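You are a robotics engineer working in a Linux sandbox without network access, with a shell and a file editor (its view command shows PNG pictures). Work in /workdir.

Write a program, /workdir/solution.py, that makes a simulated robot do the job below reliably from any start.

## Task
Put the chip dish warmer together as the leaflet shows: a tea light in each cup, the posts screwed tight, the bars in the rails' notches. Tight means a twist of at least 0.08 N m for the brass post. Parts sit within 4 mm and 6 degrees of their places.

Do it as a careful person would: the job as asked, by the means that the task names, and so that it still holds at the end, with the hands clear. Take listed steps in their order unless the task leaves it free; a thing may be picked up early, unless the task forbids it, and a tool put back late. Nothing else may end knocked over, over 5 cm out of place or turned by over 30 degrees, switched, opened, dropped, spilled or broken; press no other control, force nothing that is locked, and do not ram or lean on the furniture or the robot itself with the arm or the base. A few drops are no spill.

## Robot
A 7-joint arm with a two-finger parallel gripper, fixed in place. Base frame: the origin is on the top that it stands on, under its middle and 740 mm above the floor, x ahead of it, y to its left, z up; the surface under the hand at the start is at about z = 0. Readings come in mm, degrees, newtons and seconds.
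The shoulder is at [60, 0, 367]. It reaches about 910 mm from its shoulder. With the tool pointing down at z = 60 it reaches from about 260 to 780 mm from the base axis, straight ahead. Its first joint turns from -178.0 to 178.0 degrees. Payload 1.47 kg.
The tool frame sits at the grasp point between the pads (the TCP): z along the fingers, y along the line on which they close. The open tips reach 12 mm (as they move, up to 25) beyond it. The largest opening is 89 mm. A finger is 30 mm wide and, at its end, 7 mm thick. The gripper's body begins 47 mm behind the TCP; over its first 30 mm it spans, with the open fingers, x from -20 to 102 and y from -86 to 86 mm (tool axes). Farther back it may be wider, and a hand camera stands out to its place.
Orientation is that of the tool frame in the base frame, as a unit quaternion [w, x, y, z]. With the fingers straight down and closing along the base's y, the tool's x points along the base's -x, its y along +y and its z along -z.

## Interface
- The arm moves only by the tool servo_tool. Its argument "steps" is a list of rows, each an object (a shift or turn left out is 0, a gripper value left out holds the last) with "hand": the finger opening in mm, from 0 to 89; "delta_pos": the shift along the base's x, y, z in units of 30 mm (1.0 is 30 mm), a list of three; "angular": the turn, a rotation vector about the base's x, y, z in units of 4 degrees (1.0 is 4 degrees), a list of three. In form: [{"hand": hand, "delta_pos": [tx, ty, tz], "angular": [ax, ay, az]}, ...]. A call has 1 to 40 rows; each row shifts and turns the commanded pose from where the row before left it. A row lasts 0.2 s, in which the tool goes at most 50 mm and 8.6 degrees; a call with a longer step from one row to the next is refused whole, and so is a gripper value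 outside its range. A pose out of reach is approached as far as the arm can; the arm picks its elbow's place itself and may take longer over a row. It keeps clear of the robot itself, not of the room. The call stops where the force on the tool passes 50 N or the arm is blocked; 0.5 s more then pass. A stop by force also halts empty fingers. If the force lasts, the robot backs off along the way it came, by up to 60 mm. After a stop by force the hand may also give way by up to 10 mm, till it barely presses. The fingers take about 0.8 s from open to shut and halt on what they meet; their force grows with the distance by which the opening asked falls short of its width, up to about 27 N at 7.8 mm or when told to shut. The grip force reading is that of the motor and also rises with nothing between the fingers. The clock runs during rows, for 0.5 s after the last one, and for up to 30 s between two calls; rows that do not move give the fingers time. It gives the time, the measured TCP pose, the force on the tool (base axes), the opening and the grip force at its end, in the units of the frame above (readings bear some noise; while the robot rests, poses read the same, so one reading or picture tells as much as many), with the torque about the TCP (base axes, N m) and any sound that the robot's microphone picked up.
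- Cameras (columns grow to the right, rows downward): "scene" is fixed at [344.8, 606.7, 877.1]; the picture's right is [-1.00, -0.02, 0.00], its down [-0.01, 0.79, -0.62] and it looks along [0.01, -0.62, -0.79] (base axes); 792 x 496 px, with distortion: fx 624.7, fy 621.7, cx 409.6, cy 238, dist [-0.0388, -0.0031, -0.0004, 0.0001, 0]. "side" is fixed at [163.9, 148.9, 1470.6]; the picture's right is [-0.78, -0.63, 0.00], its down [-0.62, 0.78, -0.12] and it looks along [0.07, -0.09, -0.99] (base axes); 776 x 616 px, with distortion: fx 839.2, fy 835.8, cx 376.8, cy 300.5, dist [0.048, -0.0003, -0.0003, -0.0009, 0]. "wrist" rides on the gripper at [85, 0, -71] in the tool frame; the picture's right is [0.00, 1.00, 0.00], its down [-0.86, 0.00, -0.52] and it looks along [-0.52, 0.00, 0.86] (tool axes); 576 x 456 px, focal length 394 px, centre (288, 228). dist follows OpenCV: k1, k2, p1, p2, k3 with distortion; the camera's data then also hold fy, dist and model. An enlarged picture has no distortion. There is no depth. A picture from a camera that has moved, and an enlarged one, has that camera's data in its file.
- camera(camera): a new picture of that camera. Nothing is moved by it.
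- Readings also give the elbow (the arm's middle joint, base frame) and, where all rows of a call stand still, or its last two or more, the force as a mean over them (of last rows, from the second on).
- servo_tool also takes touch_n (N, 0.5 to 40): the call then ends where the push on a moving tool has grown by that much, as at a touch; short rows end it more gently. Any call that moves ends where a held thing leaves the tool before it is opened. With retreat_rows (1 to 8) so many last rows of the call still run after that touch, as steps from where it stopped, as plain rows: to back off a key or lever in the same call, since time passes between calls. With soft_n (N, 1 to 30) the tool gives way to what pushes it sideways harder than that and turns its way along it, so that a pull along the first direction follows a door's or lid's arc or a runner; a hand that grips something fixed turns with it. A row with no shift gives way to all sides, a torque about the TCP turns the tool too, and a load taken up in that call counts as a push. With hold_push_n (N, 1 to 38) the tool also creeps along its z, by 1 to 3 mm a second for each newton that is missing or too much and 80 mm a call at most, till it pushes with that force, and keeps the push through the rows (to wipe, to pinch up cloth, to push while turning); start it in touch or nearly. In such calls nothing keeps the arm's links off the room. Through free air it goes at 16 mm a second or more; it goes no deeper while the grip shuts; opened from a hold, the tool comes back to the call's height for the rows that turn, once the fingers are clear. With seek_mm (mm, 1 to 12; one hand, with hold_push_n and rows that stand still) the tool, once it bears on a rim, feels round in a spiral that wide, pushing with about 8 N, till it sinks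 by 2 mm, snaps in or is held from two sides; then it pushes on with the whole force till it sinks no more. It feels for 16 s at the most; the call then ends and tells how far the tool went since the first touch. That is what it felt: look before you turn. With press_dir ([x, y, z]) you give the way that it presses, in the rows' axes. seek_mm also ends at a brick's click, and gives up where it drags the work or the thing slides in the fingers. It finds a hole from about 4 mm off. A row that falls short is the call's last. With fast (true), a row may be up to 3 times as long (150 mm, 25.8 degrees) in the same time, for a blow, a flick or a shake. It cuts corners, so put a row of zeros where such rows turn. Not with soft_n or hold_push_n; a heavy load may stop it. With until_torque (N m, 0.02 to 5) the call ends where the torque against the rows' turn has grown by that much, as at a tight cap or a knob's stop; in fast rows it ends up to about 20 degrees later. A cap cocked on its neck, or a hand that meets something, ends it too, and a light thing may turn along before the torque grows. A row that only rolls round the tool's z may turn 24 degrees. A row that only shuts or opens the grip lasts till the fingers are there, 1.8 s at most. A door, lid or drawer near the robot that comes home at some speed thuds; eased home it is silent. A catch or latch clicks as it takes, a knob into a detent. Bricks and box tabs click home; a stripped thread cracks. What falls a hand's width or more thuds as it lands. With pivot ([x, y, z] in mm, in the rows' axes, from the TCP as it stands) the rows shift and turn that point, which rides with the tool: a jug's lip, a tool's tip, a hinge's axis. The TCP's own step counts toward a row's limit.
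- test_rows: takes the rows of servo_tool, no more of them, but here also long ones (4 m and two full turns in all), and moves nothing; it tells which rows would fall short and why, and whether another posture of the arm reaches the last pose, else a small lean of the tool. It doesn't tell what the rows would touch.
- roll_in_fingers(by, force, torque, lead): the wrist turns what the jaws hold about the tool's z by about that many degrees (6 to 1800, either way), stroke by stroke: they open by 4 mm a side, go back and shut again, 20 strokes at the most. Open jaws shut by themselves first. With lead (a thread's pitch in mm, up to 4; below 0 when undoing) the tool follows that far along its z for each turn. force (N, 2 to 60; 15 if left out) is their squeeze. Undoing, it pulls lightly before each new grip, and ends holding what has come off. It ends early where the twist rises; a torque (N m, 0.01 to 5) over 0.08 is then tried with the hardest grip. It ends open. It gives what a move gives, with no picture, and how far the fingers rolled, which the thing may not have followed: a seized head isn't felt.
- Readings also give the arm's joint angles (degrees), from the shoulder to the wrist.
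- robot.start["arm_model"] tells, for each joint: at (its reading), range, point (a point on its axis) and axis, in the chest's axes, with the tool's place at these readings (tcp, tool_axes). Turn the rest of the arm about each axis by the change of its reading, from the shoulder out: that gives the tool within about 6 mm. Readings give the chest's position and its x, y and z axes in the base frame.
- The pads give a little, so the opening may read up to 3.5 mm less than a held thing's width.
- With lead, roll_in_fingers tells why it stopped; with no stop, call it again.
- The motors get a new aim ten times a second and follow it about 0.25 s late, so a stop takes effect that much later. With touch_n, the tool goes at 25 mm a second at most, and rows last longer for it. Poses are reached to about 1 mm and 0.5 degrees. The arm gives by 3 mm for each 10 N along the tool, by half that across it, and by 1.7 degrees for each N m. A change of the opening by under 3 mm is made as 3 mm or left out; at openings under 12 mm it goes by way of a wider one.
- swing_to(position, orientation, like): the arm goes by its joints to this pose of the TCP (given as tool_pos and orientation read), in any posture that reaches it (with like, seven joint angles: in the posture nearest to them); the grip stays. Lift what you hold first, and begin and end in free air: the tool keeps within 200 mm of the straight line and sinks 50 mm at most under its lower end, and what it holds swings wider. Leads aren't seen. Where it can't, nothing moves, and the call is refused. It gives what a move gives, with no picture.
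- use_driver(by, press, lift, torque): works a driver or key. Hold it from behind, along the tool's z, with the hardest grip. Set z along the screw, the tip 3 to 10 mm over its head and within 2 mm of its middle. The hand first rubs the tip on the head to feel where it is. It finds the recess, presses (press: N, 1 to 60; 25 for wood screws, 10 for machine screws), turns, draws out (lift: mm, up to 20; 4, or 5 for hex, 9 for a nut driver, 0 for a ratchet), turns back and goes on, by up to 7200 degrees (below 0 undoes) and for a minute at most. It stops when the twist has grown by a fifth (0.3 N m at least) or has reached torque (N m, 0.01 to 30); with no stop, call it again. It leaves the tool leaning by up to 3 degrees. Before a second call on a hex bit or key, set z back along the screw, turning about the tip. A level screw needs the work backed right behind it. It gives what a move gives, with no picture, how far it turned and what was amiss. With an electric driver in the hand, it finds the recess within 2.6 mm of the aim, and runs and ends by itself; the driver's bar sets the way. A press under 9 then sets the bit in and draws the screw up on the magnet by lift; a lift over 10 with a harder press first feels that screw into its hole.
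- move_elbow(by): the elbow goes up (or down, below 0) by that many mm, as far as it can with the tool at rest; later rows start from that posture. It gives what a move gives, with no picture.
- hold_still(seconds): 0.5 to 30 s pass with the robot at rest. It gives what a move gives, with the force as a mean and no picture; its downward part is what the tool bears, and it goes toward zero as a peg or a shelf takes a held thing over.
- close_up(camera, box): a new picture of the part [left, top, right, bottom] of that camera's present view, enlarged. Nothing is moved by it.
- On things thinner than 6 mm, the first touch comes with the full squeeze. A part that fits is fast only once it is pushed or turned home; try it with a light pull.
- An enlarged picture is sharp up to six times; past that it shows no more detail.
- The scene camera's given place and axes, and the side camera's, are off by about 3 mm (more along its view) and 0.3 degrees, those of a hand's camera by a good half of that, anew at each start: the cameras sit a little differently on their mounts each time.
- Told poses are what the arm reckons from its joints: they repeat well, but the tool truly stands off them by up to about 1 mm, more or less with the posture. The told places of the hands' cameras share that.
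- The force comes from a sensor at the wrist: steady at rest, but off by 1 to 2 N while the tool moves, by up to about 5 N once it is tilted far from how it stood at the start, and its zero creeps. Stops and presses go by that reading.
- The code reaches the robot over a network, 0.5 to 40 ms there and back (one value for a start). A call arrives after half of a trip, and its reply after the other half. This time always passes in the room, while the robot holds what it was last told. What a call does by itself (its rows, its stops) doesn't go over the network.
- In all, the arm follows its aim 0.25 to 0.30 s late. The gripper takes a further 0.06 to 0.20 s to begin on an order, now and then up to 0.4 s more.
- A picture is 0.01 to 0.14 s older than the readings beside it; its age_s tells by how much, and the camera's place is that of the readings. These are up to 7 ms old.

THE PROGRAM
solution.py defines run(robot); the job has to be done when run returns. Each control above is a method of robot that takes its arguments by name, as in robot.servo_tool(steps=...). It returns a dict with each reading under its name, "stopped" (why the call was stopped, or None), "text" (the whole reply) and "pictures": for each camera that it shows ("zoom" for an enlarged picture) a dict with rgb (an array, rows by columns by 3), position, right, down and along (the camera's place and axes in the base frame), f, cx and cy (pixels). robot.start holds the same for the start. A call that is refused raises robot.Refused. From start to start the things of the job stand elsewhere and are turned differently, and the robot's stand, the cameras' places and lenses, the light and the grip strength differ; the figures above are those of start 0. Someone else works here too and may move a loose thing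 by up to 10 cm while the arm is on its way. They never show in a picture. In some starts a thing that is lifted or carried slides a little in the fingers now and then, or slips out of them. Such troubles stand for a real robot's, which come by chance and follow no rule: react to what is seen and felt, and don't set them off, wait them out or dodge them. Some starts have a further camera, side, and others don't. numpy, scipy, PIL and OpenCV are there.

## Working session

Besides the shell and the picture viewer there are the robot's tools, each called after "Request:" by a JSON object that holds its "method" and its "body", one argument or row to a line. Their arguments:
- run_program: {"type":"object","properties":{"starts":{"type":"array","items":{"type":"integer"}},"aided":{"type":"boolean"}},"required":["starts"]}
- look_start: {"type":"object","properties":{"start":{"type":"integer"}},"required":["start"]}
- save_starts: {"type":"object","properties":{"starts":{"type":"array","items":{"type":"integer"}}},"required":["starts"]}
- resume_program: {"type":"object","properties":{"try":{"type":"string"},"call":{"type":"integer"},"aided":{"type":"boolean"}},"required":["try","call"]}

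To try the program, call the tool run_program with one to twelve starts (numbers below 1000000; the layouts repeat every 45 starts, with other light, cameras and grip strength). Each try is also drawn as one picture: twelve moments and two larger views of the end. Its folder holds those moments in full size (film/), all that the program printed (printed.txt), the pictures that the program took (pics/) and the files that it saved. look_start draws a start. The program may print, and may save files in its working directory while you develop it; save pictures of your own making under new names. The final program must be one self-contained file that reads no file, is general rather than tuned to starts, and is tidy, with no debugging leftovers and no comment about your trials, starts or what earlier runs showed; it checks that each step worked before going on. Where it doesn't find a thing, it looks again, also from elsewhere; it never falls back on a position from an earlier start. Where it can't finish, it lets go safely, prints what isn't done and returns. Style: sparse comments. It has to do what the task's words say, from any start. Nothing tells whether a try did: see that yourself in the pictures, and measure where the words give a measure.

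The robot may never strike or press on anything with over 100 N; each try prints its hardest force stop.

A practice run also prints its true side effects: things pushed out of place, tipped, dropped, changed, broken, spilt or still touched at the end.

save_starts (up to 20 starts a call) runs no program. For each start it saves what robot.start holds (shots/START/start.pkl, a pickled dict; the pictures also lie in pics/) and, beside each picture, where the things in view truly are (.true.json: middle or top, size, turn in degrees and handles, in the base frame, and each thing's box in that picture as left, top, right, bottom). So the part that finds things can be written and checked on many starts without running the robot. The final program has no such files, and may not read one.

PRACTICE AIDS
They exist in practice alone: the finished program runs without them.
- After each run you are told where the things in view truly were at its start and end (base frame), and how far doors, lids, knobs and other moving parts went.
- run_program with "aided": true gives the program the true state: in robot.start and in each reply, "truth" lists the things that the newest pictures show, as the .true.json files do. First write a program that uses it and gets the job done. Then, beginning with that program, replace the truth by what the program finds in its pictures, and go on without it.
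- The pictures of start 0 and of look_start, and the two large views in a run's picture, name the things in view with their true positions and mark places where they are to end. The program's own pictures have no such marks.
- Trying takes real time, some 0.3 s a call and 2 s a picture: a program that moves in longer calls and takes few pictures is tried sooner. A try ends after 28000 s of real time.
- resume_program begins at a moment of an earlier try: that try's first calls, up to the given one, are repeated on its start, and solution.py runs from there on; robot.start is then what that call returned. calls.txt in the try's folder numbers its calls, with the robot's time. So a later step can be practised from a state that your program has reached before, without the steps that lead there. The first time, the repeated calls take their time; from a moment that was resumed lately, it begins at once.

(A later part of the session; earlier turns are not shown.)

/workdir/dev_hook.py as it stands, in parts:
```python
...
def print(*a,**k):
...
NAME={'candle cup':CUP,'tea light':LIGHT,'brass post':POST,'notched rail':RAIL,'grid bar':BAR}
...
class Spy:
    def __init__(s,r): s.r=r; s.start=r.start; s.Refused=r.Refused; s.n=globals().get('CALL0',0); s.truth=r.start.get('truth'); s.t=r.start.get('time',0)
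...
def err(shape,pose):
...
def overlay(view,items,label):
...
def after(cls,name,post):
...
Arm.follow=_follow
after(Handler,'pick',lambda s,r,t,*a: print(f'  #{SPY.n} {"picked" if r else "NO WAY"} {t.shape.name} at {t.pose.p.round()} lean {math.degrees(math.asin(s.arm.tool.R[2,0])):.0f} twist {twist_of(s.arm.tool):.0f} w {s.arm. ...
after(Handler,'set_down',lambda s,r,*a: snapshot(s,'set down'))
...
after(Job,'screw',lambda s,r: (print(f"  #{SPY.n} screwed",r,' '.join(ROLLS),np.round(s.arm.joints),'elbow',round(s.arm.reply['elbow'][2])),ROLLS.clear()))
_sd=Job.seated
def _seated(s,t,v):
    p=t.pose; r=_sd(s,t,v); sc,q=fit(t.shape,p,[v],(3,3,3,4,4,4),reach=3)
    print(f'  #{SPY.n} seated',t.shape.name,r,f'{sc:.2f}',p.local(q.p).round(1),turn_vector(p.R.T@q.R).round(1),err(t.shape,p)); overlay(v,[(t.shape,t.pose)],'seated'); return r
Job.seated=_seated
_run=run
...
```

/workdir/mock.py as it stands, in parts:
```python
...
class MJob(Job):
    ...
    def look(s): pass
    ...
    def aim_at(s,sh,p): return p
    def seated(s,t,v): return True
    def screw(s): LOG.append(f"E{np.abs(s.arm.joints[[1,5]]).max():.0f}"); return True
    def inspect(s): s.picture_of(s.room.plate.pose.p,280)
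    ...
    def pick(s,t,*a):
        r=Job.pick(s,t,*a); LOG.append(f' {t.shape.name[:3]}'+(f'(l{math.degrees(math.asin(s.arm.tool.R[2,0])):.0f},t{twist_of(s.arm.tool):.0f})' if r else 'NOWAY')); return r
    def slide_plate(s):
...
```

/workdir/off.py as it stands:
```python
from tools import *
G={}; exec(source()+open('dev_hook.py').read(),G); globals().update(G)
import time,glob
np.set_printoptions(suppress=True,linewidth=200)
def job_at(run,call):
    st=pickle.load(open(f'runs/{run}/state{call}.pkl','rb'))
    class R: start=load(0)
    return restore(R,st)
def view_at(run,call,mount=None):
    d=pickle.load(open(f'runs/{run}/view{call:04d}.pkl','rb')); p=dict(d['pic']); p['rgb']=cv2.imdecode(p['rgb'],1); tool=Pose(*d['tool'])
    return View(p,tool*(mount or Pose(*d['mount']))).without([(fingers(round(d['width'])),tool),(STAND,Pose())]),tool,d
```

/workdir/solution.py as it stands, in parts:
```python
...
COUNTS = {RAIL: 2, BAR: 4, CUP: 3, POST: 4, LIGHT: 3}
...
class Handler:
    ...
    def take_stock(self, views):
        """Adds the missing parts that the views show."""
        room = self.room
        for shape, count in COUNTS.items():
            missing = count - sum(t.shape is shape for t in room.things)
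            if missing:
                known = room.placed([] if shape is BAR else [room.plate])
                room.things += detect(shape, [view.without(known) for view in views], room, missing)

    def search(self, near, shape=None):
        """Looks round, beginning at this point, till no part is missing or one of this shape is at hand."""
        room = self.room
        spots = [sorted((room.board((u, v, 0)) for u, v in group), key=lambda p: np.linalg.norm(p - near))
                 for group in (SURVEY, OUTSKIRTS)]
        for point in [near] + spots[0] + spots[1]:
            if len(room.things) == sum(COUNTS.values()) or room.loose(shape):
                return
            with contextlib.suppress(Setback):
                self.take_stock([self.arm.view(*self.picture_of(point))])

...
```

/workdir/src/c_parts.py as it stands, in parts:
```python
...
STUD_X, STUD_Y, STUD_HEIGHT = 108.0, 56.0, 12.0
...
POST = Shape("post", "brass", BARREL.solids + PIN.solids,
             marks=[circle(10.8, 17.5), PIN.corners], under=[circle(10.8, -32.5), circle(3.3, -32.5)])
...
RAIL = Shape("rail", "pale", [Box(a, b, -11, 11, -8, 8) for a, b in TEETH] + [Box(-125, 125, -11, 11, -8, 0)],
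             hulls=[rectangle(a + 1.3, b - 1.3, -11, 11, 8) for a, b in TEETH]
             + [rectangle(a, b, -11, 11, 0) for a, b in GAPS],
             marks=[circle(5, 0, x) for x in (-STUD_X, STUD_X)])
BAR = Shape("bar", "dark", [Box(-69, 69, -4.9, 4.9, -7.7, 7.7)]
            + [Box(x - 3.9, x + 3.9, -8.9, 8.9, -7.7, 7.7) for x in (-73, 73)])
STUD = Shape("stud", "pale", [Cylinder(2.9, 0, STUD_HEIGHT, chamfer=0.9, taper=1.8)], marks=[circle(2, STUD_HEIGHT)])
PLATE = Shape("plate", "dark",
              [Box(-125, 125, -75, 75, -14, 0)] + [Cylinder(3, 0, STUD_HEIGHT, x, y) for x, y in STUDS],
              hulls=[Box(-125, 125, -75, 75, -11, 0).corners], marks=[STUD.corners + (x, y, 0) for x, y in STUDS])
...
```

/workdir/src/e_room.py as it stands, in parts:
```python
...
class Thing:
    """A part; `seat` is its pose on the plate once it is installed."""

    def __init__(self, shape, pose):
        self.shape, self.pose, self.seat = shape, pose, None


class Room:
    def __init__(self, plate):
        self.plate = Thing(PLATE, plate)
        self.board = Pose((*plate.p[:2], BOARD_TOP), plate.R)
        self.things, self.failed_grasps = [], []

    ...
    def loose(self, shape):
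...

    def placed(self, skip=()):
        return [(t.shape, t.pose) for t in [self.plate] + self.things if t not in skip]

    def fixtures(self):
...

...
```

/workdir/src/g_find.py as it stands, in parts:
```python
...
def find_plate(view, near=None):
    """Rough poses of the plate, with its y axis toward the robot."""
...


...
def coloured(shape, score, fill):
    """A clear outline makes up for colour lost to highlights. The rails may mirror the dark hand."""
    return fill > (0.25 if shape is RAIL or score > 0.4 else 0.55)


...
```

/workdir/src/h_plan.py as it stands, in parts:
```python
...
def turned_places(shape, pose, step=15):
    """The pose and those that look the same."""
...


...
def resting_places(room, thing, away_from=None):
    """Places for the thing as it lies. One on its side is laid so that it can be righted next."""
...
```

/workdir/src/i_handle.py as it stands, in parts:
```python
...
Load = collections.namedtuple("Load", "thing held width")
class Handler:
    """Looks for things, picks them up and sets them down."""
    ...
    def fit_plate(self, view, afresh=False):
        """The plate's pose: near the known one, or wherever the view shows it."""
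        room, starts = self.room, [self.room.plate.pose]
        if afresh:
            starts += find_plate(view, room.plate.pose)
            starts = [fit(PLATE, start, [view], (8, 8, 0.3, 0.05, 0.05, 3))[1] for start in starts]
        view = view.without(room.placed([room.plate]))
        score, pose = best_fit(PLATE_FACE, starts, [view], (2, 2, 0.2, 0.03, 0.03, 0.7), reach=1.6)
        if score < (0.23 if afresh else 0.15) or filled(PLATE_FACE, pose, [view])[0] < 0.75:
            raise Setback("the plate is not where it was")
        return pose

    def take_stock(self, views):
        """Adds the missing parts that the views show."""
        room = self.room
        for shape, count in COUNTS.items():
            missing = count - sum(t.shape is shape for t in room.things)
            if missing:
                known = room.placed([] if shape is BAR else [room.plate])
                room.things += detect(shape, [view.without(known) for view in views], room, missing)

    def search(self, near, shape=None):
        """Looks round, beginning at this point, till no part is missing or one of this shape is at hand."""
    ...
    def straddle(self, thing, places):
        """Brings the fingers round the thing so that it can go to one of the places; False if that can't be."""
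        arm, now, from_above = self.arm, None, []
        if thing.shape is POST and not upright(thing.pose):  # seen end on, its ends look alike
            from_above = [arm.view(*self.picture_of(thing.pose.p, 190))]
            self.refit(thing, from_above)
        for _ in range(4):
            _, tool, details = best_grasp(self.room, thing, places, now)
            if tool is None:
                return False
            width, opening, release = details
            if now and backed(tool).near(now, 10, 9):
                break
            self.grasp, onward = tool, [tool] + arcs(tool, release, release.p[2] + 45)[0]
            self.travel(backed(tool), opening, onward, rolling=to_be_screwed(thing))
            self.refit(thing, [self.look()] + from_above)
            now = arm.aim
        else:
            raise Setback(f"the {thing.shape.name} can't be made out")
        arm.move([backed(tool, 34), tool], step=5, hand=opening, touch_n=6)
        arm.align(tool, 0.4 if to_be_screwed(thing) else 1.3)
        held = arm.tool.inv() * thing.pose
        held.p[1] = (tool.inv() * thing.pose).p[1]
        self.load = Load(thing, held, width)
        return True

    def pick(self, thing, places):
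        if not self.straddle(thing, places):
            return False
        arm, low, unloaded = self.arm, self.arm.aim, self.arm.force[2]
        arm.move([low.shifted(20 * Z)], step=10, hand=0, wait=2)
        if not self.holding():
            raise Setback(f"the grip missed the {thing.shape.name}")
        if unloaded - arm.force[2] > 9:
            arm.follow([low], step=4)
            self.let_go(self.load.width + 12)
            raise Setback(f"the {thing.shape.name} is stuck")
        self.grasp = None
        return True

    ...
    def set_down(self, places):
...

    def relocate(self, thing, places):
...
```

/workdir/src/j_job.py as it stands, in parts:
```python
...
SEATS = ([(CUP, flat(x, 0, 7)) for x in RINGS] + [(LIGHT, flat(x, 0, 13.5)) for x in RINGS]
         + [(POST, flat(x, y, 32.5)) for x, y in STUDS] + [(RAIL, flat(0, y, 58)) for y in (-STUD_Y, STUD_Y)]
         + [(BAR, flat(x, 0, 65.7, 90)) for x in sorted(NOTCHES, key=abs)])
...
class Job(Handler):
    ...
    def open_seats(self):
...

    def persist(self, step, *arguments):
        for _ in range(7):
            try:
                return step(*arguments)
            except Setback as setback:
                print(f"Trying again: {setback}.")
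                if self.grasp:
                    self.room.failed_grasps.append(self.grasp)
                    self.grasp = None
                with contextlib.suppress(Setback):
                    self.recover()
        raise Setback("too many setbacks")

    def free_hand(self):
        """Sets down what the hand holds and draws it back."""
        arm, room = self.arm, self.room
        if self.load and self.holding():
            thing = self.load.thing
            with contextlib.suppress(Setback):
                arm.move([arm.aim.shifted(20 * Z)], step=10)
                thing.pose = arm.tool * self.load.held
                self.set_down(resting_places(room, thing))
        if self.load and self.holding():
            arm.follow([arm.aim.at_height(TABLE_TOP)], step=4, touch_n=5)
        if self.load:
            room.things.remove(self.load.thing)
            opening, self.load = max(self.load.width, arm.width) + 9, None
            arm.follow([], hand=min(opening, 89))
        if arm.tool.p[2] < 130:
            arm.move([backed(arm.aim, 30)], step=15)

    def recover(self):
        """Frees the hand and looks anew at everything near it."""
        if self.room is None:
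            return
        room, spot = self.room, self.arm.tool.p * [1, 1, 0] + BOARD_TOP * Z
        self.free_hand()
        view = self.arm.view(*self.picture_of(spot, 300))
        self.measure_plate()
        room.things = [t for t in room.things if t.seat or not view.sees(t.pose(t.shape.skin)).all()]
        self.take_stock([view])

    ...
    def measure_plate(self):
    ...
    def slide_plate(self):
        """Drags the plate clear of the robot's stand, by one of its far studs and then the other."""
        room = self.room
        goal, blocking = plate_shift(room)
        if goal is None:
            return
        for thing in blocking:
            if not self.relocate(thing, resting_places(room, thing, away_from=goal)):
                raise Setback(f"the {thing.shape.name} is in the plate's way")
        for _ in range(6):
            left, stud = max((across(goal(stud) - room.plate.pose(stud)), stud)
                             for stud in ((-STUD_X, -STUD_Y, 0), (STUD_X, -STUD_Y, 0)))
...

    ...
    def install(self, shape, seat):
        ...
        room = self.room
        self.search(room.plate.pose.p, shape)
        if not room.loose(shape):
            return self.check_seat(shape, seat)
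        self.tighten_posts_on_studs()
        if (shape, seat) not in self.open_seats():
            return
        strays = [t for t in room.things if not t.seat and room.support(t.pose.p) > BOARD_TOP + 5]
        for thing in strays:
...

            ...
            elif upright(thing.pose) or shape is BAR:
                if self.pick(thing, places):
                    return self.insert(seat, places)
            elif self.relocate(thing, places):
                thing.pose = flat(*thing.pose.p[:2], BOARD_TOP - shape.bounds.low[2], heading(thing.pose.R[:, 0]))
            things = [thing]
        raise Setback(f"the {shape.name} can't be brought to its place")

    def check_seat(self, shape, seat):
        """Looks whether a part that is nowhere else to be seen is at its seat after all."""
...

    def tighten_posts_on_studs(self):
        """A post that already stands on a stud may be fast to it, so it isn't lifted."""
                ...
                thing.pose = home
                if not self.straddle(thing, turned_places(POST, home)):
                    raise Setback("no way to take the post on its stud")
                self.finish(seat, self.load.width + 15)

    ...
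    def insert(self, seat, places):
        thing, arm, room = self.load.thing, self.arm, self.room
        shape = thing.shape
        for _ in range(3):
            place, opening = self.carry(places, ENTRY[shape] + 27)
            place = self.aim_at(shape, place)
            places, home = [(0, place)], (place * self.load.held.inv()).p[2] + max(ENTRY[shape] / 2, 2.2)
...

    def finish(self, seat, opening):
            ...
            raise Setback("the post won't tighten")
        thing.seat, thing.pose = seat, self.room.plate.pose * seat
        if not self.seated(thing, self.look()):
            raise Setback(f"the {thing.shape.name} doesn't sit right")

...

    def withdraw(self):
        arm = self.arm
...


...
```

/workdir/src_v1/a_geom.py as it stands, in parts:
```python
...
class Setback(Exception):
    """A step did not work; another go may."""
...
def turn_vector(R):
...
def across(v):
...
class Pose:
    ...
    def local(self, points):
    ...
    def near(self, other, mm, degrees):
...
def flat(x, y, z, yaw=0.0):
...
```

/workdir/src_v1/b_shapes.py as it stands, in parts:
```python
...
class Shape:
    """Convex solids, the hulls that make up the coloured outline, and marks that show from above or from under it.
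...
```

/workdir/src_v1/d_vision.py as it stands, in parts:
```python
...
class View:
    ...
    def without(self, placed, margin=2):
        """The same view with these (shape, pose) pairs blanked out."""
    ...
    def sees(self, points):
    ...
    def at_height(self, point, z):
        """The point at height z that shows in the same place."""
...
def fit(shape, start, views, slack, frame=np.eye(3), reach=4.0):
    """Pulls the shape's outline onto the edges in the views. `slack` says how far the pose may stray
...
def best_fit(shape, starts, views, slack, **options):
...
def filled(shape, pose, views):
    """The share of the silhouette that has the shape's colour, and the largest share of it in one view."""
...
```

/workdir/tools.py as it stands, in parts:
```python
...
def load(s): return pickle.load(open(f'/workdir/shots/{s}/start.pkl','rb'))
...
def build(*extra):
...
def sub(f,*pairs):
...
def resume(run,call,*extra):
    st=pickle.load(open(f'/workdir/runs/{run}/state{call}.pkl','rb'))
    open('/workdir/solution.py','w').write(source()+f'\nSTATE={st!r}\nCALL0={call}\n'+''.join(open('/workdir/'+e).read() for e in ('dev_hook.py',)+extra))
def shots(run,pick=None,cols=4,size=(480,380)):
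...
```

```bash
cd /workdir && grep -n "#3[89][0-9]\|#40[0-9]\|#41" runs/040_start65/printed.txt | cut -c1-170; python3 - <<'E'
from tools import *
print(shots('040_start65',lambda n: 385<=n<=414,4,(440,348)))
E
```

```text
169:  #380 seated bar True 0.31 [0.5 0.  0.4] [ 0.  -0.3  0.3] e[-0.4 -0.4 -0.7] tilt 0/0
170:-- #380 t=708 insert
171:  #382 refit bar e[-0.9  0.5 -0.3] tilt 0/0 s0.56 f0.96
172:  #384 picked bar at [204. -20.  18.] lean -20 twist 8 w 10.0 Fz -2.5
173:  #386 load bar shift [ 0.1 -0.2  0. ] [-0.  -0.1 -0. ] e[-0.4 -0.8 -1. ] tilt 0/0 w 10.0 s0.36 f0.99
174:  #386 plate [0.7 0.3 0. ] 0.05 s0.64 f0.96
175:  #391 above 0.3 F [ 0.   0.9 -1.2] J [ 132.  -40. -103.  146.  -42.   56.   46.]
176:  #393 seated bar True 0.34 [0.8 0.4 0.5] [ 0.  -0.2 -0.2] e[-0.1  0.4 -0.7] tilt 0/0
177:-- #393 t=727 insert
178:  #395 refit bar e[-0.6  0.3 -0.3] tilt 0/0 s0.53 f0.97
179:  #397 picked bar at [204.  35.  18.] lean -20 twist -14 w 10.0 Fz -2.2
180:  #399 load bar shift [-0.1 -0.1 -0.1] [-0.  -0.2 -0. ] e[-0.7 -0.5 -0.8] tilt 0/0 w 10.0 s0.46 f0.99
181:  #399 plate [-0.9 -0.8 -0. ] -0.03 s0.70 f0.97
182:  #404 above 0.6 F [-0.1  1.3 -2.5] J [ 164.  -41. -111.  137.  -36.   52.   61.]
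183:  #406 seated bar True 0.42 [ 0.2 -0.1  0.5] [-0.1 -0.3  0.5] e[-0.3 -0.6 -0.7] tilt 0/0
184:-- #406 t=747 insert
185:  #408 plate [ 0.3 -3.2 -0.1] 0.18 s0.44 f0.97
186:  #408 seated bar False 0.50 [5.1 0.3 0.2] [ 1.2 -0.5 -0.1] e[ 4.1  1.3 -0.9] tilt 0/0
187:  #408 seated bar True 0.40 [ 3.8  0.6 -0. ] [ 1.1 -0.7  0.4] e[ 2.5  1.1 -0.8] tilt 0/0
188:  #408 seated bar False 0.28 [ 4.1 -0.1  0. ] [0.2 1.1 0.2] e[ 2.4  0.7 -0.8] tilt 0/0
189:  #408 seated bar False 0.32 [ 4.8  0.3 -0.3] [ 1.3  0.1 -0.1] e[ 3.   0.9 -0.8] tilt 0/0
191:  #414 plate [-0.3  0.6 -0.1] -0.14 s0.40 f0.95
193:-- #414 t=756 recover
12
```

View /workdir/v/a.png

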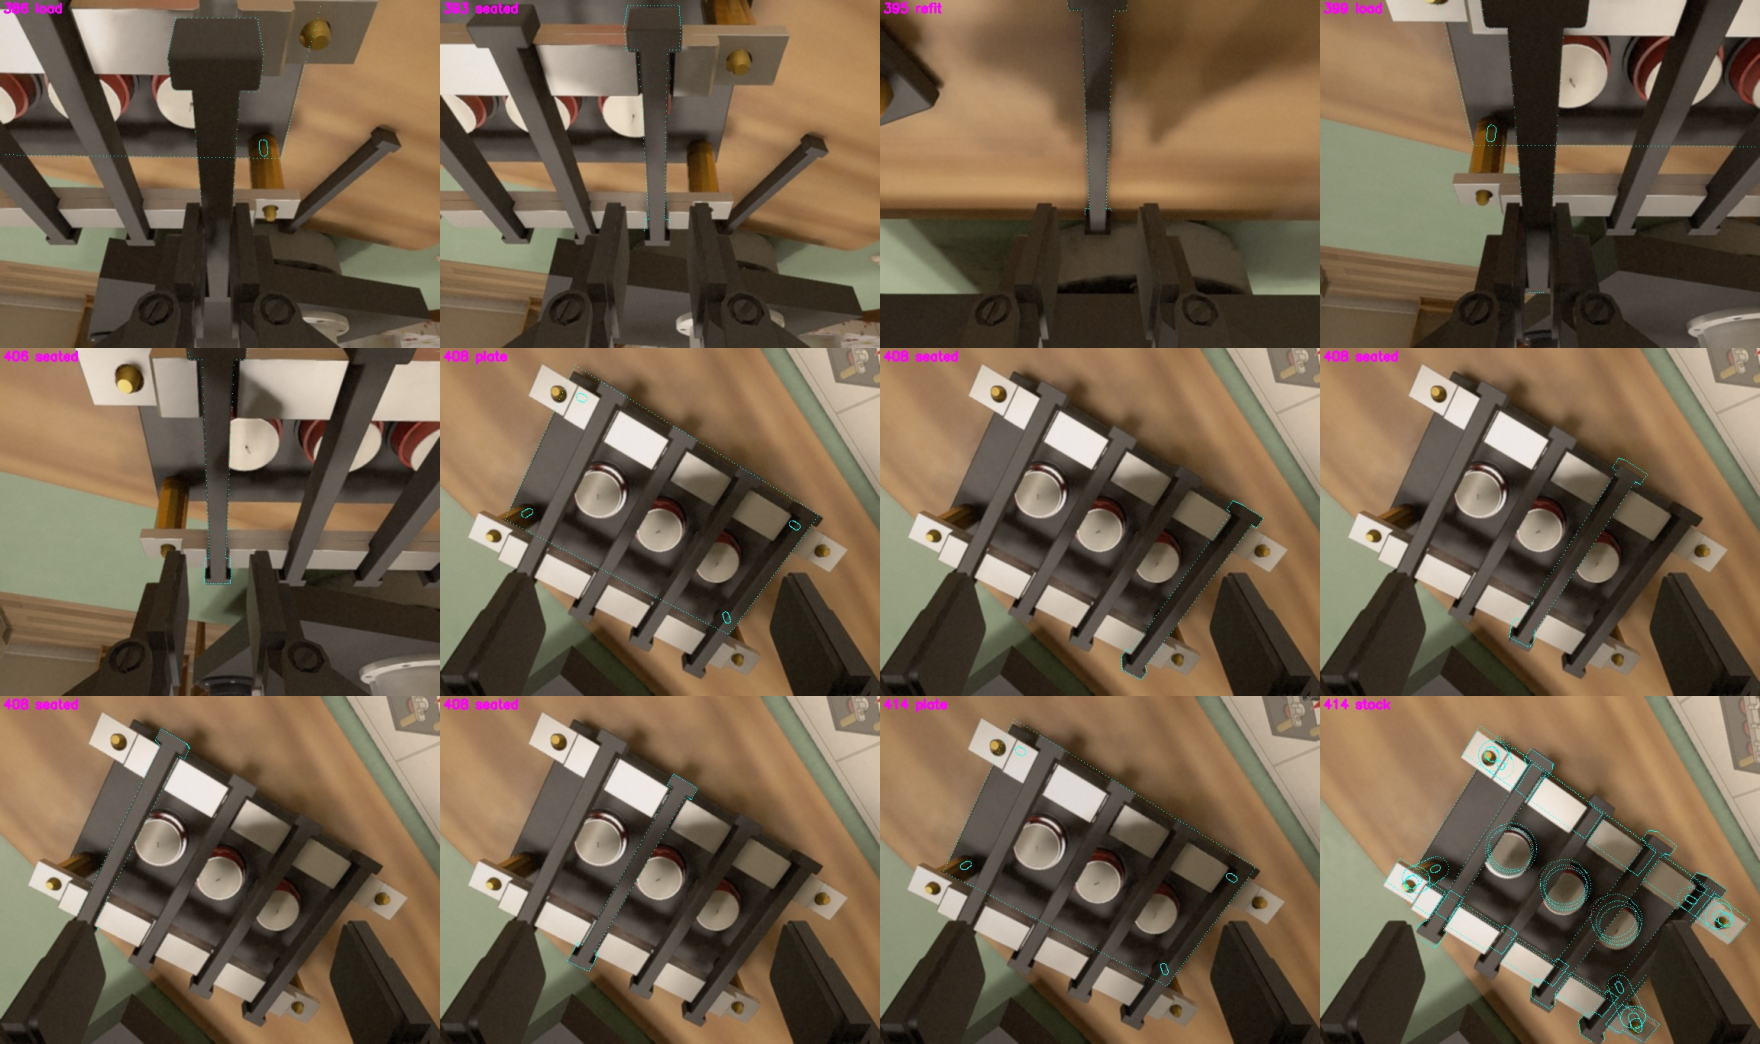

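```bash
cd /workdir && cat > t22.py <<'E'
from off import *
import sys,re
RS=[s for sh,s in SEATS if sh is RAIL]
RAILS=Shape('rails','pale',RAIL.solids,hulls=[s(h) for s in RS for h in RAIL.hulls],marks=[s(m) for s in RS for m in RAIL.marks])
runs=sorted(r[5:] for r in glob.glob('runs/0[34]*') if glob.glob(r+'/view0011.pkl'))
for run in runs[int(sys.argv[1])::2]:
    sts=sorted(int(f.split('state')[1][:-4]) for f in glob.glob(f'runs/{run}/state*.pkl'))
    log=open(f'runs/{run}/printed.txt').read()
    cs=sorted(int(f[-8:-4]) for f in glob.glob(f'runs/{run}/view*.pkl'))
    n=0
    for c in cs:
        st=[s for s in sts if s<=c]
        if not st: continue
        job=job_at(run,st[-1]); room=job.room
        if sum(t.shape is RAIL and t.seat is not None for t in room.things)<2: continue
        v,tool,d=view_at(run,c)
        far=v.camera.p[2]>230 and across(v.at_height(v.camera((0,0,100)),24)-room.plate.pose.p)<30
        if not far and f'#{c} seated' not in log: continue
        n+=1
        if n>9: break
        bars=[t for t in d['truth'] if t['name']=='grid bar' and t['centre'][2]>80]
        out=[]; pl=room.plate.pose
        if far:
            vv=v.without([(t.shape,t.pose) for t in room.things if t.shape is BAR])
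            r=[fit(RAILS,pl*flat(*o),[vv],(3,3,.3,.05,.05,1.5)) for o in ((0,0,0,0),(3,3,0,0),(-3,2,0,1.5))]
            out.append('FAR '+' '.join(f'{s:.2f}{pl.local(p.p)[:2].round(1)}' for s,p in r)); pl=r[0][1]
        for sh,seat in SEATS[-4:]:
            home=pl*seat; there=any(np.linalg.norm(home.p-t['centre'])<10 for t in bars)
            if v.sees(home(BAR.skin)).mean()<.5: continue
            tight=fit(BAR,home,[v],(1.5,1.5,0.7,0.5,0.5,0.5),reach=2); loose=fit(BAR,home,[v],(6,6,6,8,8,8),reach=6)
            out.append(f"{'IN' if there else 'no'} {tight[0]:.2f}/{loose[0]:.2f} f{filled(BAR,tight[1],[v])[0]:.2f} d{np.linalg.norm(tight[1].p-home.p):.1f}")
        if far or any('no' in o for o in out) and n%2: print(run[9:],c,' | '.join(out),flush=True)
E
(timeout 500 python3 t22.py 0 > p0.txt & timeout 500 python3 t22.py 1 > p1.txt; wait); cat p0.txt p1.txt | cut -c1-200
```

```text
53 336 no 0.06/0.10 f0.75 d0.2 | no 0.11/0.11 f0.80 d0.9 | no 0.04/0.10 f0.62 d0.3 | no 0.16/0.19 f0.62 d1.3
53 363 IN 0.40/0.42 f0.98 d1.4 | IN 0.31/0.32 f0.98 d1.9 | no 0.07/0.08 f0.36 d0.3 | no 0.13/0.18 f0.64 d0.6
53 391 FAR 0.59[-1.1 -0.8] 0.59[-1.1 -0.8] 0.59[-1.2 -0.8] | IN 0.38/0.40 f0.98 d1.6 | IN 0.36/0.35 f0.97 d1.3 | IN 0.46/0.48 f0.95 d0.7 | IN 0.41/0.42 f0.98 d2.2
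113 333 no 0.06/0.12 f0.47 d0.1 | no 0.06/0.20 f0.73 d0.4 | no 0.08/0.11 f0.53 d0.4 | no 0.10/0.12 f0.82 d0.6
113 357 IN 0.34/0.37 f0.99 d0.5 | IN 0.23/0.23 f0.98 d0.6 | no 0.06/0.15 f0.43 d0.5 | no 0.14/0.15 f0.65 d0.7
113 383 FAR 0.54[-0.6 -0.1] 0.54[-0.6 -0.1] 0.54[-0.6 -0.1] | IN 0.31/0.33 f0.98 d0.4 | IN 0.21/0.23 f0.99 d0.4 | IN 0.32/0.36 f0.96 d1.2 | IN 0.28/0.29 f0.99 d0.1
64 303 no 0.06/0.12 f0.64 d0.3 | no 0.04/0.06 f0.30 d0.0 | no 0.05/0.07 f0.82 d0.1 | no 0.05/0.09 f0.31 d0.2
64 329 IN 0.25/0.31 f0.98 d1.8 | IN 0.24/0.25 f0.99 d0.9 | no 0.06/0.08 f0.49 d0.0 | no 0.13/0.20 f0.63 d0.3
64 354 FAR 0.52[-1.2  0.1] 0.52[-1.2  0.1] 0.52[-1.3  0.1] | IN 0.32/0.32 f0.98 d1.4 | IN 0.31/0.30 f0.97 d0.4 | IN 0.33/0.33 f0.97 d0.3 | IN 0.42/0.42 f0.97 d1.2
78 349 no 0.08/0.12 f0.68 d0.1 | no 0.05/0.07 f0.31 d0.1 | no 0.08/0.08 f0.82 d0.1 | no 0.07/0.09 f0.34 d0.2
78 372 IN 0.23/0.25 f0.99 d1.1 | IN 0.27/0.27 f0.98 d1.0 | no 0.08/0.12 f0.49 d0.5 | no 0.20/0.23 f0.74 d0.2
78 394 FAR 0.54[0.7 0.7] 0.54[0.7 0.7] 0.54[0.6 0.7] | IN 0.24/0.25 f0.98 d0.5 | IN 0.25/0.25 f0.97 d0.5 | IN 0.26/0.29 f0.98 d0.3 | IN 0.30/0.33 f0.96 d0.6
65 354 no 0.05/0.21 f0.81 d0.0 | no 0.10/0.12 f0.79 d0.2 | no 0.04/0.08 f0.64 d0.1 | no 0.12/0.19 f0.55 d0.8
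65 380 IN 0.41/0.45 f0.97 d0.6 | IN 0.31/0.31 f0.98 d0.6 | no 0.16/0.15 f0.52 d0.9
65 408 FAR 0.58[0.  0.9] 0.58[0.1 0.9] 0.58[-0.   0.9] | IN 0.39/0.40 f0.98 d0.4 | IN 0.32/0.34 f0.98 d0.7 | IN 0.49/0.50 f0.96 d0.9 | IN 0.27/0.31 f0.99 d0.4
65 412 FAR 0.59[-0.2  0.9] 0.59[-0.1  0.9] 0.59[-0.2  0.9] | IN 0.44/0.46 f0.97 d0.5 | IN 0.37/0.37 f0.97 d0.2 | IN 0.46/0.48 f0.96 d0.9 | IN 0.35/0.35 f0.98 d0.6
65 414 FAR 0.51[0.  3.5] 0.51[0.  3.5] 0.51[0.  3.5] | IN 0.35/0.36 f0.98 d0.4 | IN 0.30/0.32 f0.99 d0.6 | IN 0.48/0.49 f0.98 d0.8 | IN 0.21/0.30 f1.00 d0.4
65 420 FAR 0.46[0.1 3.3] 0.46[0.1 3.3] 0.46[0.1 3.3] | IN 0.38/0.38 f0.98 d0.4 | IN 0.31/0.29 f0.99 d0.7 | IN 0.48/0.49 f0.97 d1.0 | IN 0.26/0.34 f1.00 d0.7
94 322 no 0.06/0.10 f0.49 d0.1 | no 0.06/0.07 f0.77 d0.3 | no 0.10/0.12 f0.53 d0.5 | no 0.08/0.11 f0.82 d0.3
94 347 IN 0.25/0.25 f0.99 d0.4 | IN 0.32/0.32 f0.98 d0.3 | no 0.08/0.08 f0.55 d0.3 | no 0.17/0.22 f0.74 d0.5
94 375 FAR 0.59[-0.2 -0.1] 0.59[-0.2 -0.1] 0.59[-0.2 -0.1] | IN 0.34/0.34 f0.98 d0.2 | IN 0.30/0.31 f0.97 d0.3 | IN 0.36/0.37 f0.98 d0.9 | IN 0.36/0.39 f0.97 d0.4
91 312 no 0.07/0.12 f0.63 d0.1 | no 0.04/0.06 f0.29 d0.1 | no 0.06/0.09 f0.82 d0.2 | no 0.06/0.09 f0.29 d0.2
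91 337 IN 0.36/0.36 f0.98 d0.8 | IN 0.23/0.24 f0.99 d0.9 | no 0.06/0.08 f0.43 d0.2 | no 0.20/0.22 f0.77 d0.9
91 368 FAR 0.59[-1.2  0.3] 0.59[-1.1  0.3] 0.59[-1.2  0.3] | IN 0.28/0.30 f0.97 d0.5 | IN 0.32/0.33 f0.97 d0.7 | IN 0.41/0.42 f0.97 d1.2 | IN 0.45/0.48 f0.94 d0.6
55 369 no 0.06/0.11 f0.75 d0.0 | no 0.05/0.06 f0.32 d0.2 | no 0.05/0.07 f0.83 d0.2 | no 0.07/0.09 f0.36 d0.2
55 390 IN 0.37/0.40 f0.97 d0.7 | IN 0.28/0.28 f0.98 d0.1 | no 0.09/0.11 f0.38 d0.2 | no 0.12/0.14 f0.76 d0.2
55 427 FAR 0.50[-0.7  0.8] 0.50[-0.7  0.8] 0.50[-0.7  0.8] | IN 0.26/0.27 f0.99 d0.8 | IN 0.27/0.28 f0.98 d0.8 | IN 0.32/0.36 f0.97 d0.7 | IN 0.35/0.39 f0.98 d2.2
115 309 no 0.05/0.20 f0.78 d0.1 | no 0.10/0.11 f0.74 d0.4 | no 0.04/0.14 f0.50 d0.1 | no 0.12/0.22 f0.56 d0.5
115 333 IN 0.36/0.39 f0.98 d1.9 | IN 0.35/0.35 f0.97 d0.8 | no 0.04/0.05 f0.36 d0.1 | no 0.17/0.19 f0.69 d1.1
115 361 FAR 0.61[-1.2 -1.1] 0.61[-1.2 -1.1] 0.61[-1.2 -1.1] | IN 0.44/0.46 f0.98 d1.3 | IN 0.39/0.39 f0.98 d1.1 | IN 0.49/0.51 f0.95 d0.3 | IN 0.40/0.41 f0.97 d0.8
66 318 no 0.08/0.10 f0.65 d0.1 | no 0.05/0.10 f0.30 d0.2 | no 0.06/0.08 f0.80 d0.1 | no 0.08/0.09 f0.32 d0.3
66 342 IN 0.41/0.41 f0.99 d0.5 | IN 0.24/0.25 f0.99 d0.6 | no 0.08/0.12 f0.42 d0.1 | no 0.13/0.18 f0.65 d0.2
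66 364 FAR 0.61[0.6 0.4] 0.61[0.6 0.4] 0.61[0.5 0.4] | IN 0.32/0.32 f0.99 d0.7 | IN 0.31/0.32 f0.98 d0.8 | IN 0.34/0.36 f0.97 d0.2 | IN 0.40/0.41 f0.97 d0.4
73 366 no 0.07/0.11 f0.69 d0.1 | no 0.04/0.07 f0.30 d0.1 | no 0.07/0.07 f0.81 d0.1 | no 0.06/0.09 f0.34 d0.0
73 390 IN 0.42/0.44 f0.98 d1.3 | IN 0.34/0.34 f0.99 d0.3 | no 0.06/0.11 f0.43 d0.2 | no 0.18/0.18 f0.88 d1.4
73 417 FAR 0.53[ 0.6 -1. ] 0.53[ 0.6 -1. ] 0.53[ 0.5 -1. ] | IN 0.36/0.35 f0.98 d0.4 | IN 0.31/0.31 f0.98 d0.9 | IN 0.36/0.37 f0.95 d0.8 | IN 0.39/0.40 f0.97 d0.4
```

```bash
cd /workdir && python3 - <<'E'
from tools import *
sub('c','''STUD = Shape("stud"''','''RAIL_SEATS = [flat(0, y, 58) for y in (-STUD_Y, STUD_Y)]
BOTH_RAILS = Shape("rails", "pale", RAIL.solids, hulls=[seat(hull) for seat in RAIL_SEATS for hull in RAIL.hulls],
                   marks=[seat(mark) for seat in RAIL_SEATS for mark in RAIL.marks])
STUD = Shape("stud"''')
sub('g','''    """A clear outline makes up for colour lost to highlights. The rails may mirror the dark hand."""
''','''    """A clear outline makes up for colour lost to highlights. The rails may mirror the dark hand,
    and shadows may pass for a bar."""
    if shape is BAR:
        return score + fill > 1.12
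''')
sub('e','''    def placed(self, skip=()):''','''    def installed(self, shape):
        return [(t.shape, t.pose) for t in self.things if t.shape is shape and t.seat]

    def placed(self, skip=()):''')
sub('i','''            starts += find_plate(view, room.plate.pose)
            starts = [fit(PLATE, start, [view], (8, 8, 0.3, 0.05, 0.05, 3))[1] for start in starts]
''','''            starts += [fit(PLATE, start, [view], (8, 8, 0.3, 0.05, 0.05, 3))[1]
                       for start in starts + find_plate(view, room.plate.pose)]
            if len(room.installed(RAIL)) == 2:  # they hide most of the plate's outline
                score, pose = best_fit(BOTH_RAILS, starts, [view.without(room.installed(BAR))],
                                       (3, 3, 0.3, 0.05, 0.05, 1.5))
                if score > 0.3:
                    return pose
''',
'''                known = room.placed([] if shape is BAR else [room.plate])
''','''                known = room.placed([] if shape is BAR else [room.plate]) + room.fixtures()[:2]
''',
'''        """Brings the fingers round the thing so that it can go to one of the places; False if that can't be."""''',
'''        """Brings the fingers round the thing so that it can go to one of the places."""''',
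'''            if tool is None:
                return False
''','''            if tool is None:
                raise Setback(f"no way to take the {thing.shape.name}")
''','''        self.load = Load(thing, held, width)
        return True
''','''        self.load = Load(thing, held, width)
''','''        if not self.straddle(thing, places):
            return False
''','''        self.straddle(thing, places)
''','''        self.grasp = None
        return True
''','''        self.grasp = None
''','''        if self.pick(thing, places):
            self.set_down(places)
            return True
        return False
''','''        self.pick(thing, places)
        self.set_down(places)
''')
s=open('src/j_job.py').read()
a=s.index('    def check_seat('); b=s.index('    def tighten_posts_on_studs')
s=s[:a]+s[b:]
a=s.index('    def seated('); b=s.index('    def withdraw(')
s=s[:a]+'''    def verify(self, shape, seat, view):
        """Notes what the view shows at a seat: the part in its place (True), a loose one astray, or none."""
        room, home = self.room, self.room.plate.pose * seat
        room.things = [t for t in room.things if t.shape is not shape or across(t.pose.p - home.p) > 15]
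        view = view.without([(t.shape, t.pose) for t in room.things if t.pose.p[2] > home.p[2] + 3])
        tight = fit(shape, home, [view], (1.5, 1.5, 0.7, 0.5, 0.5, 0.5), reach=2)
        loose = fit(shape, home, [view], (6, 6, 6, 8, 8, 8), reach=6)
        score, pose = loose if 0.85 * loose[0] > tight[0] + 0.03 else tight
        if score < 0.18 or not coloured(shape, score, filled(shape, pose, [view])[0]):
            return False
        sits = pose.near(home, 4, 5)
        room.things.append(Thing(shape, home, seat) if sits else Thing(shape, pose))
        return sits

    def inspect(self):
        view = self.measure_plate()
        for shape, seat in SEATS:
            if shape is BAR:
                self.verify(shape, seat, view)

'''+s[b:]
open('src/j_job.py','w').write(s)
sub('e','''    def __init__(self, shape, pose):
        self.shape, self.pose, self.seat = shape, pose, None''','''    def __init__(self, shape, pose, seat=None):
        self.shape, self.pose, self.seat = shape, pose, seat''',
"self.things, self.failed_grasps = [], []","self.things, self.failed_grasps, self.tried_seats = [], [], []")
sub('j','[(RAIL, flat(0, y, 58)) for y in (-STUD_Y, STUD_Y)]','[(RAIL, seat) for seat in RAIL_SEATS]',
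'''        self.measure_plate()
        room.things = [t for t in room.things if t.seat or not view.sees(t.pose(t.shape.skin)).all()]
''','''        over_plate = self.measure_plate()
        room.things = [t for t in room.things if t.seat or not view.sees(t.pose(t.shape.skin)).all()]
        for shape, seat in self.open_seats():
            if seat in room.tried_seats:
                self.verify(shape, seat, over_plate)
''',
'''            if not self.relocate(thing, resting_places(room, thing, away_from=goal)):
                raise Setback(f"the {thing.shape.name} is in the plate's way")
''','''            self.relocate(thing, resting_places(room, thing, away_from=goal))
''',
'''        self.search(room.plate.pose.p, shape)
        if not room.loose(shape):
            return self.check_seat(shape, seat)
        self.tighten_posts_on_studs()
        if (shape, seat) not in self.open_seats():
            return
''','''        self.search(room.plate.pose.p, shape)
        self.tighten_posts_on_studs()
        if (shape, seat) not in self.open_seats():
            return
        if not room.loose(shape):
            raise Setback(f"no {shape.name} is to be seen")
''',
'''                if self.pick(thing, places):
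                    return self.insert(seat, places)
            elif self.relocate(thing, places):
''','''                self.pick(thing, places)
                return self.insert(seat, places)
            else:
                self.relocate(thing, places)
''',
'''                if not self.straddle(thing, turned_places(POST, home)):
                    raise Setback("no way to take the post on its stud")
''','''                self.straddle(thing, turned_places(POST, home))
''',
'''        shape = thing.shape
        for _ in range(3):
''','''        shape = thing.shape
        room.tried_seats += [seat] * (shape is not POST)
        for _ in range(3):
''',
'''        thing = self.load.thing
        tight = thing.shape is not POST or self.screw()
''','''        room, thing = self.room, self.load.thing
        tight = thing.shape is not POST or self.screw()
''',
'''        thing.seat, thing.pose = seat, self.room.plate.pose * seat
        if not self.seated(thing, self.look()):
''','''        room.tried_seats.append(seat)
        if not self.verify(thing.shape, seat, self.look()):
''')
sub('dev_hook.py','''_sd=Job.seated
def _seated(s,t,v):
    p=t.pose; r=_sd(s,t,v); sc,q=fit(t.shape,p,[v],(3,3,3,4,4,4),reach=3)
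    print(f'  #{SPY.n} seated',t.shape.name,r,f'{sc:.2f}',p.local(q.p).round(1),turn_vector(p.R.T@q.R).round(1),err(t.shape,p)); overlay(v,[(t.shape,t.pose)],'seated'); return r
Job.seated=_seated''','''def _verify(s,r,sh,seat,v):
    p=s.room.plate.pose*seat; sc,q=fit(sh,p,[v],(3,3,3,4,4,4),reach=3)
    print(f'  #{SPY.n} seated',sh.name,r,f'{sc:.2f} f{filled(sh,q,[v])[0]:.2f}',p.local(q.p).round(1),turn_vector(p.R.T@q.R).round(1),err(sh,p)); overlay(v,[(sh,q)],'seated')
after(Job,'verify',_verify)''','{"picked" if r else "NO WAY"}','picked')
sub('mock.py',"    def seated(s,t,v): return True\n","    def verify(s,sh,seat,v):\n        t=min(s.room.loose(sh),key=lambda t:across(t.pose.p-s.room.plate.pose(seat.p))); t.seat=seat; t.pose=s.room.plate.pose*seat; return True\n"," if r else 'NOWAY'","")
E
cat > t23.py <<'E'
# regression: survey detection on recorded views
from off import *
import sys
runs=sorted(r[5:] for r in glob.glob('runs/0*') if glob.glob(r+'/view0011.pkl') and int(r[5:8])>=int(sys.argv[2]))
for run in runs[int(sys.argv[1])::2]:
    sts=sorted(int(f.split('state')[1][:-4]) for f in glob.glob(f'runs/{run}/state*.pkl'))
    if not sts: continue
    job=job_at(run,sts[0]); room=job.room; room.things=[]
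    cs=sorted(int(f[-8:-4]) for f in glob.glob(f'runs/{run}/view*.pkl'))[:5]
    vs=[view_at(run,c,job.arm.mount) for c in cs]
    T=[t for v in vs for t in v[2]['truth']]
    Handler.__dict__['take_stock'].__closure__[0].cell_contents(job,[v[0] for v in vs])
    E=[(min(np.linalg.norm(th.pose.p-t['centre']) for t in T if NAME.get(t['name']) is th.shape).round(1),th.shape.name) for th in room.things]
    print(run,len(room.things),sorted(E)[-2:],flush=True)
E
(timeout 500 python3 t23.py 0 31 > p0.txt 2>&1 & timeout 500 python3 t23.py 1 31 > p1.txt 2>&1; wait); cat p0.txt p1.txt | sed 's/np.float64//g' | cut -c1-200; python3 mock.py 5
```

```text
031_start53 16 [((1.6), 'cup'), ((4.4), 'post')]
038_start113 16 [((1.4), 'cup'), ((4.4), 'tea light')]
039_start64 16 [((0.7), 'tea light'), ((0.8), 'bar')]
039_start78 16 [((1.7), 'cup'), ((2.9), 'cup')]
040_start65 16 [((2.0), 'tea light'), ((2.2), 'bar')]
040_start72 16 [((1.7), 'tea light'), ((2.1), 'cup')]
040_start94 16 [((4.6), 'rail'), ((5.7), 'post')]
037_start91 16 [((0.8), 'tea light'), ((3.7), 'tea light')]
038_start55 16 [((0.8), 'post'), ((1.1), 'bar')]
039_start70 16 [((1.2), 'tea light'), ((1.6), 'post')]
040_start115 16 [((1.2), 'post'), ((1.3), 'post')]
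040_start66 16 [((2.3), 'tea light'), ((2.7), 'cup')]
040_start73 16 [((2.5), 'post'), ((2.7), 'cup')]
5 ok 16 15s rows 258s picks 22 unwinds 10+0 limits 0 U [0.5 0.8 1.1] ['E60', 'E54', 'E34', 'E68'] UNWIND[105] drag(81,t-57,c15) drag(23,t-31,c15) SLIDEUNWIND[25] cup(l0,t-5)>l0,t-6,o15 cup(l0,t6)>l0,t46,o15 cup(l0,t13)>l0,t39,o15 tea(l0,t2)>l0,t3,o15 tea(l0,t-7)>l0,t-10,o15 tea(l0,t5)>l0,t-9,o15UNWIND[125] pos(l0,t-2)E60>l0,t-4,o15UNWIND[133] pos(l55,t58)>l-35,t19,o15UNWIND[89] pos(l0,t5)E54>l0,t3,o15UNWIND[168] pos(l-35,t-28)>l55,t-46,o15 pos(l0,t2)E34>l0,t4,o15UNWIND[25] pos(l-35,t-39)>l55,t-46,o15UNWIND[191] pos(l0,t2)E68>l0,t-2,o15 rai(l0,t-50)>l0,t-90,o15UNWIND[90] rai(l-30,t-55)>l-30,t-88,o15UNWIND[54] bar(l0,t53)>l0,t6,o15 bar(l-10,t45)>l-10,t-5,o15 bar(l-20,t33)>l-20,t16,o15 bar(l0,t62)>l-0,t-19,o15
```

```bash
cd /workdir && python3 - <<'E'
from tools import *
sub('i',"            if missing:\n","            if missing > 0:\n","if len(room.things) == sum(COUNTS.values())","if len(room.things) >= sum(COUNTS.values())")
build('dev_hook.py')
E
python3 -c "import ast;ast.parse(open('/workdir/solution.py').read())"
```

```text
(no output)
```

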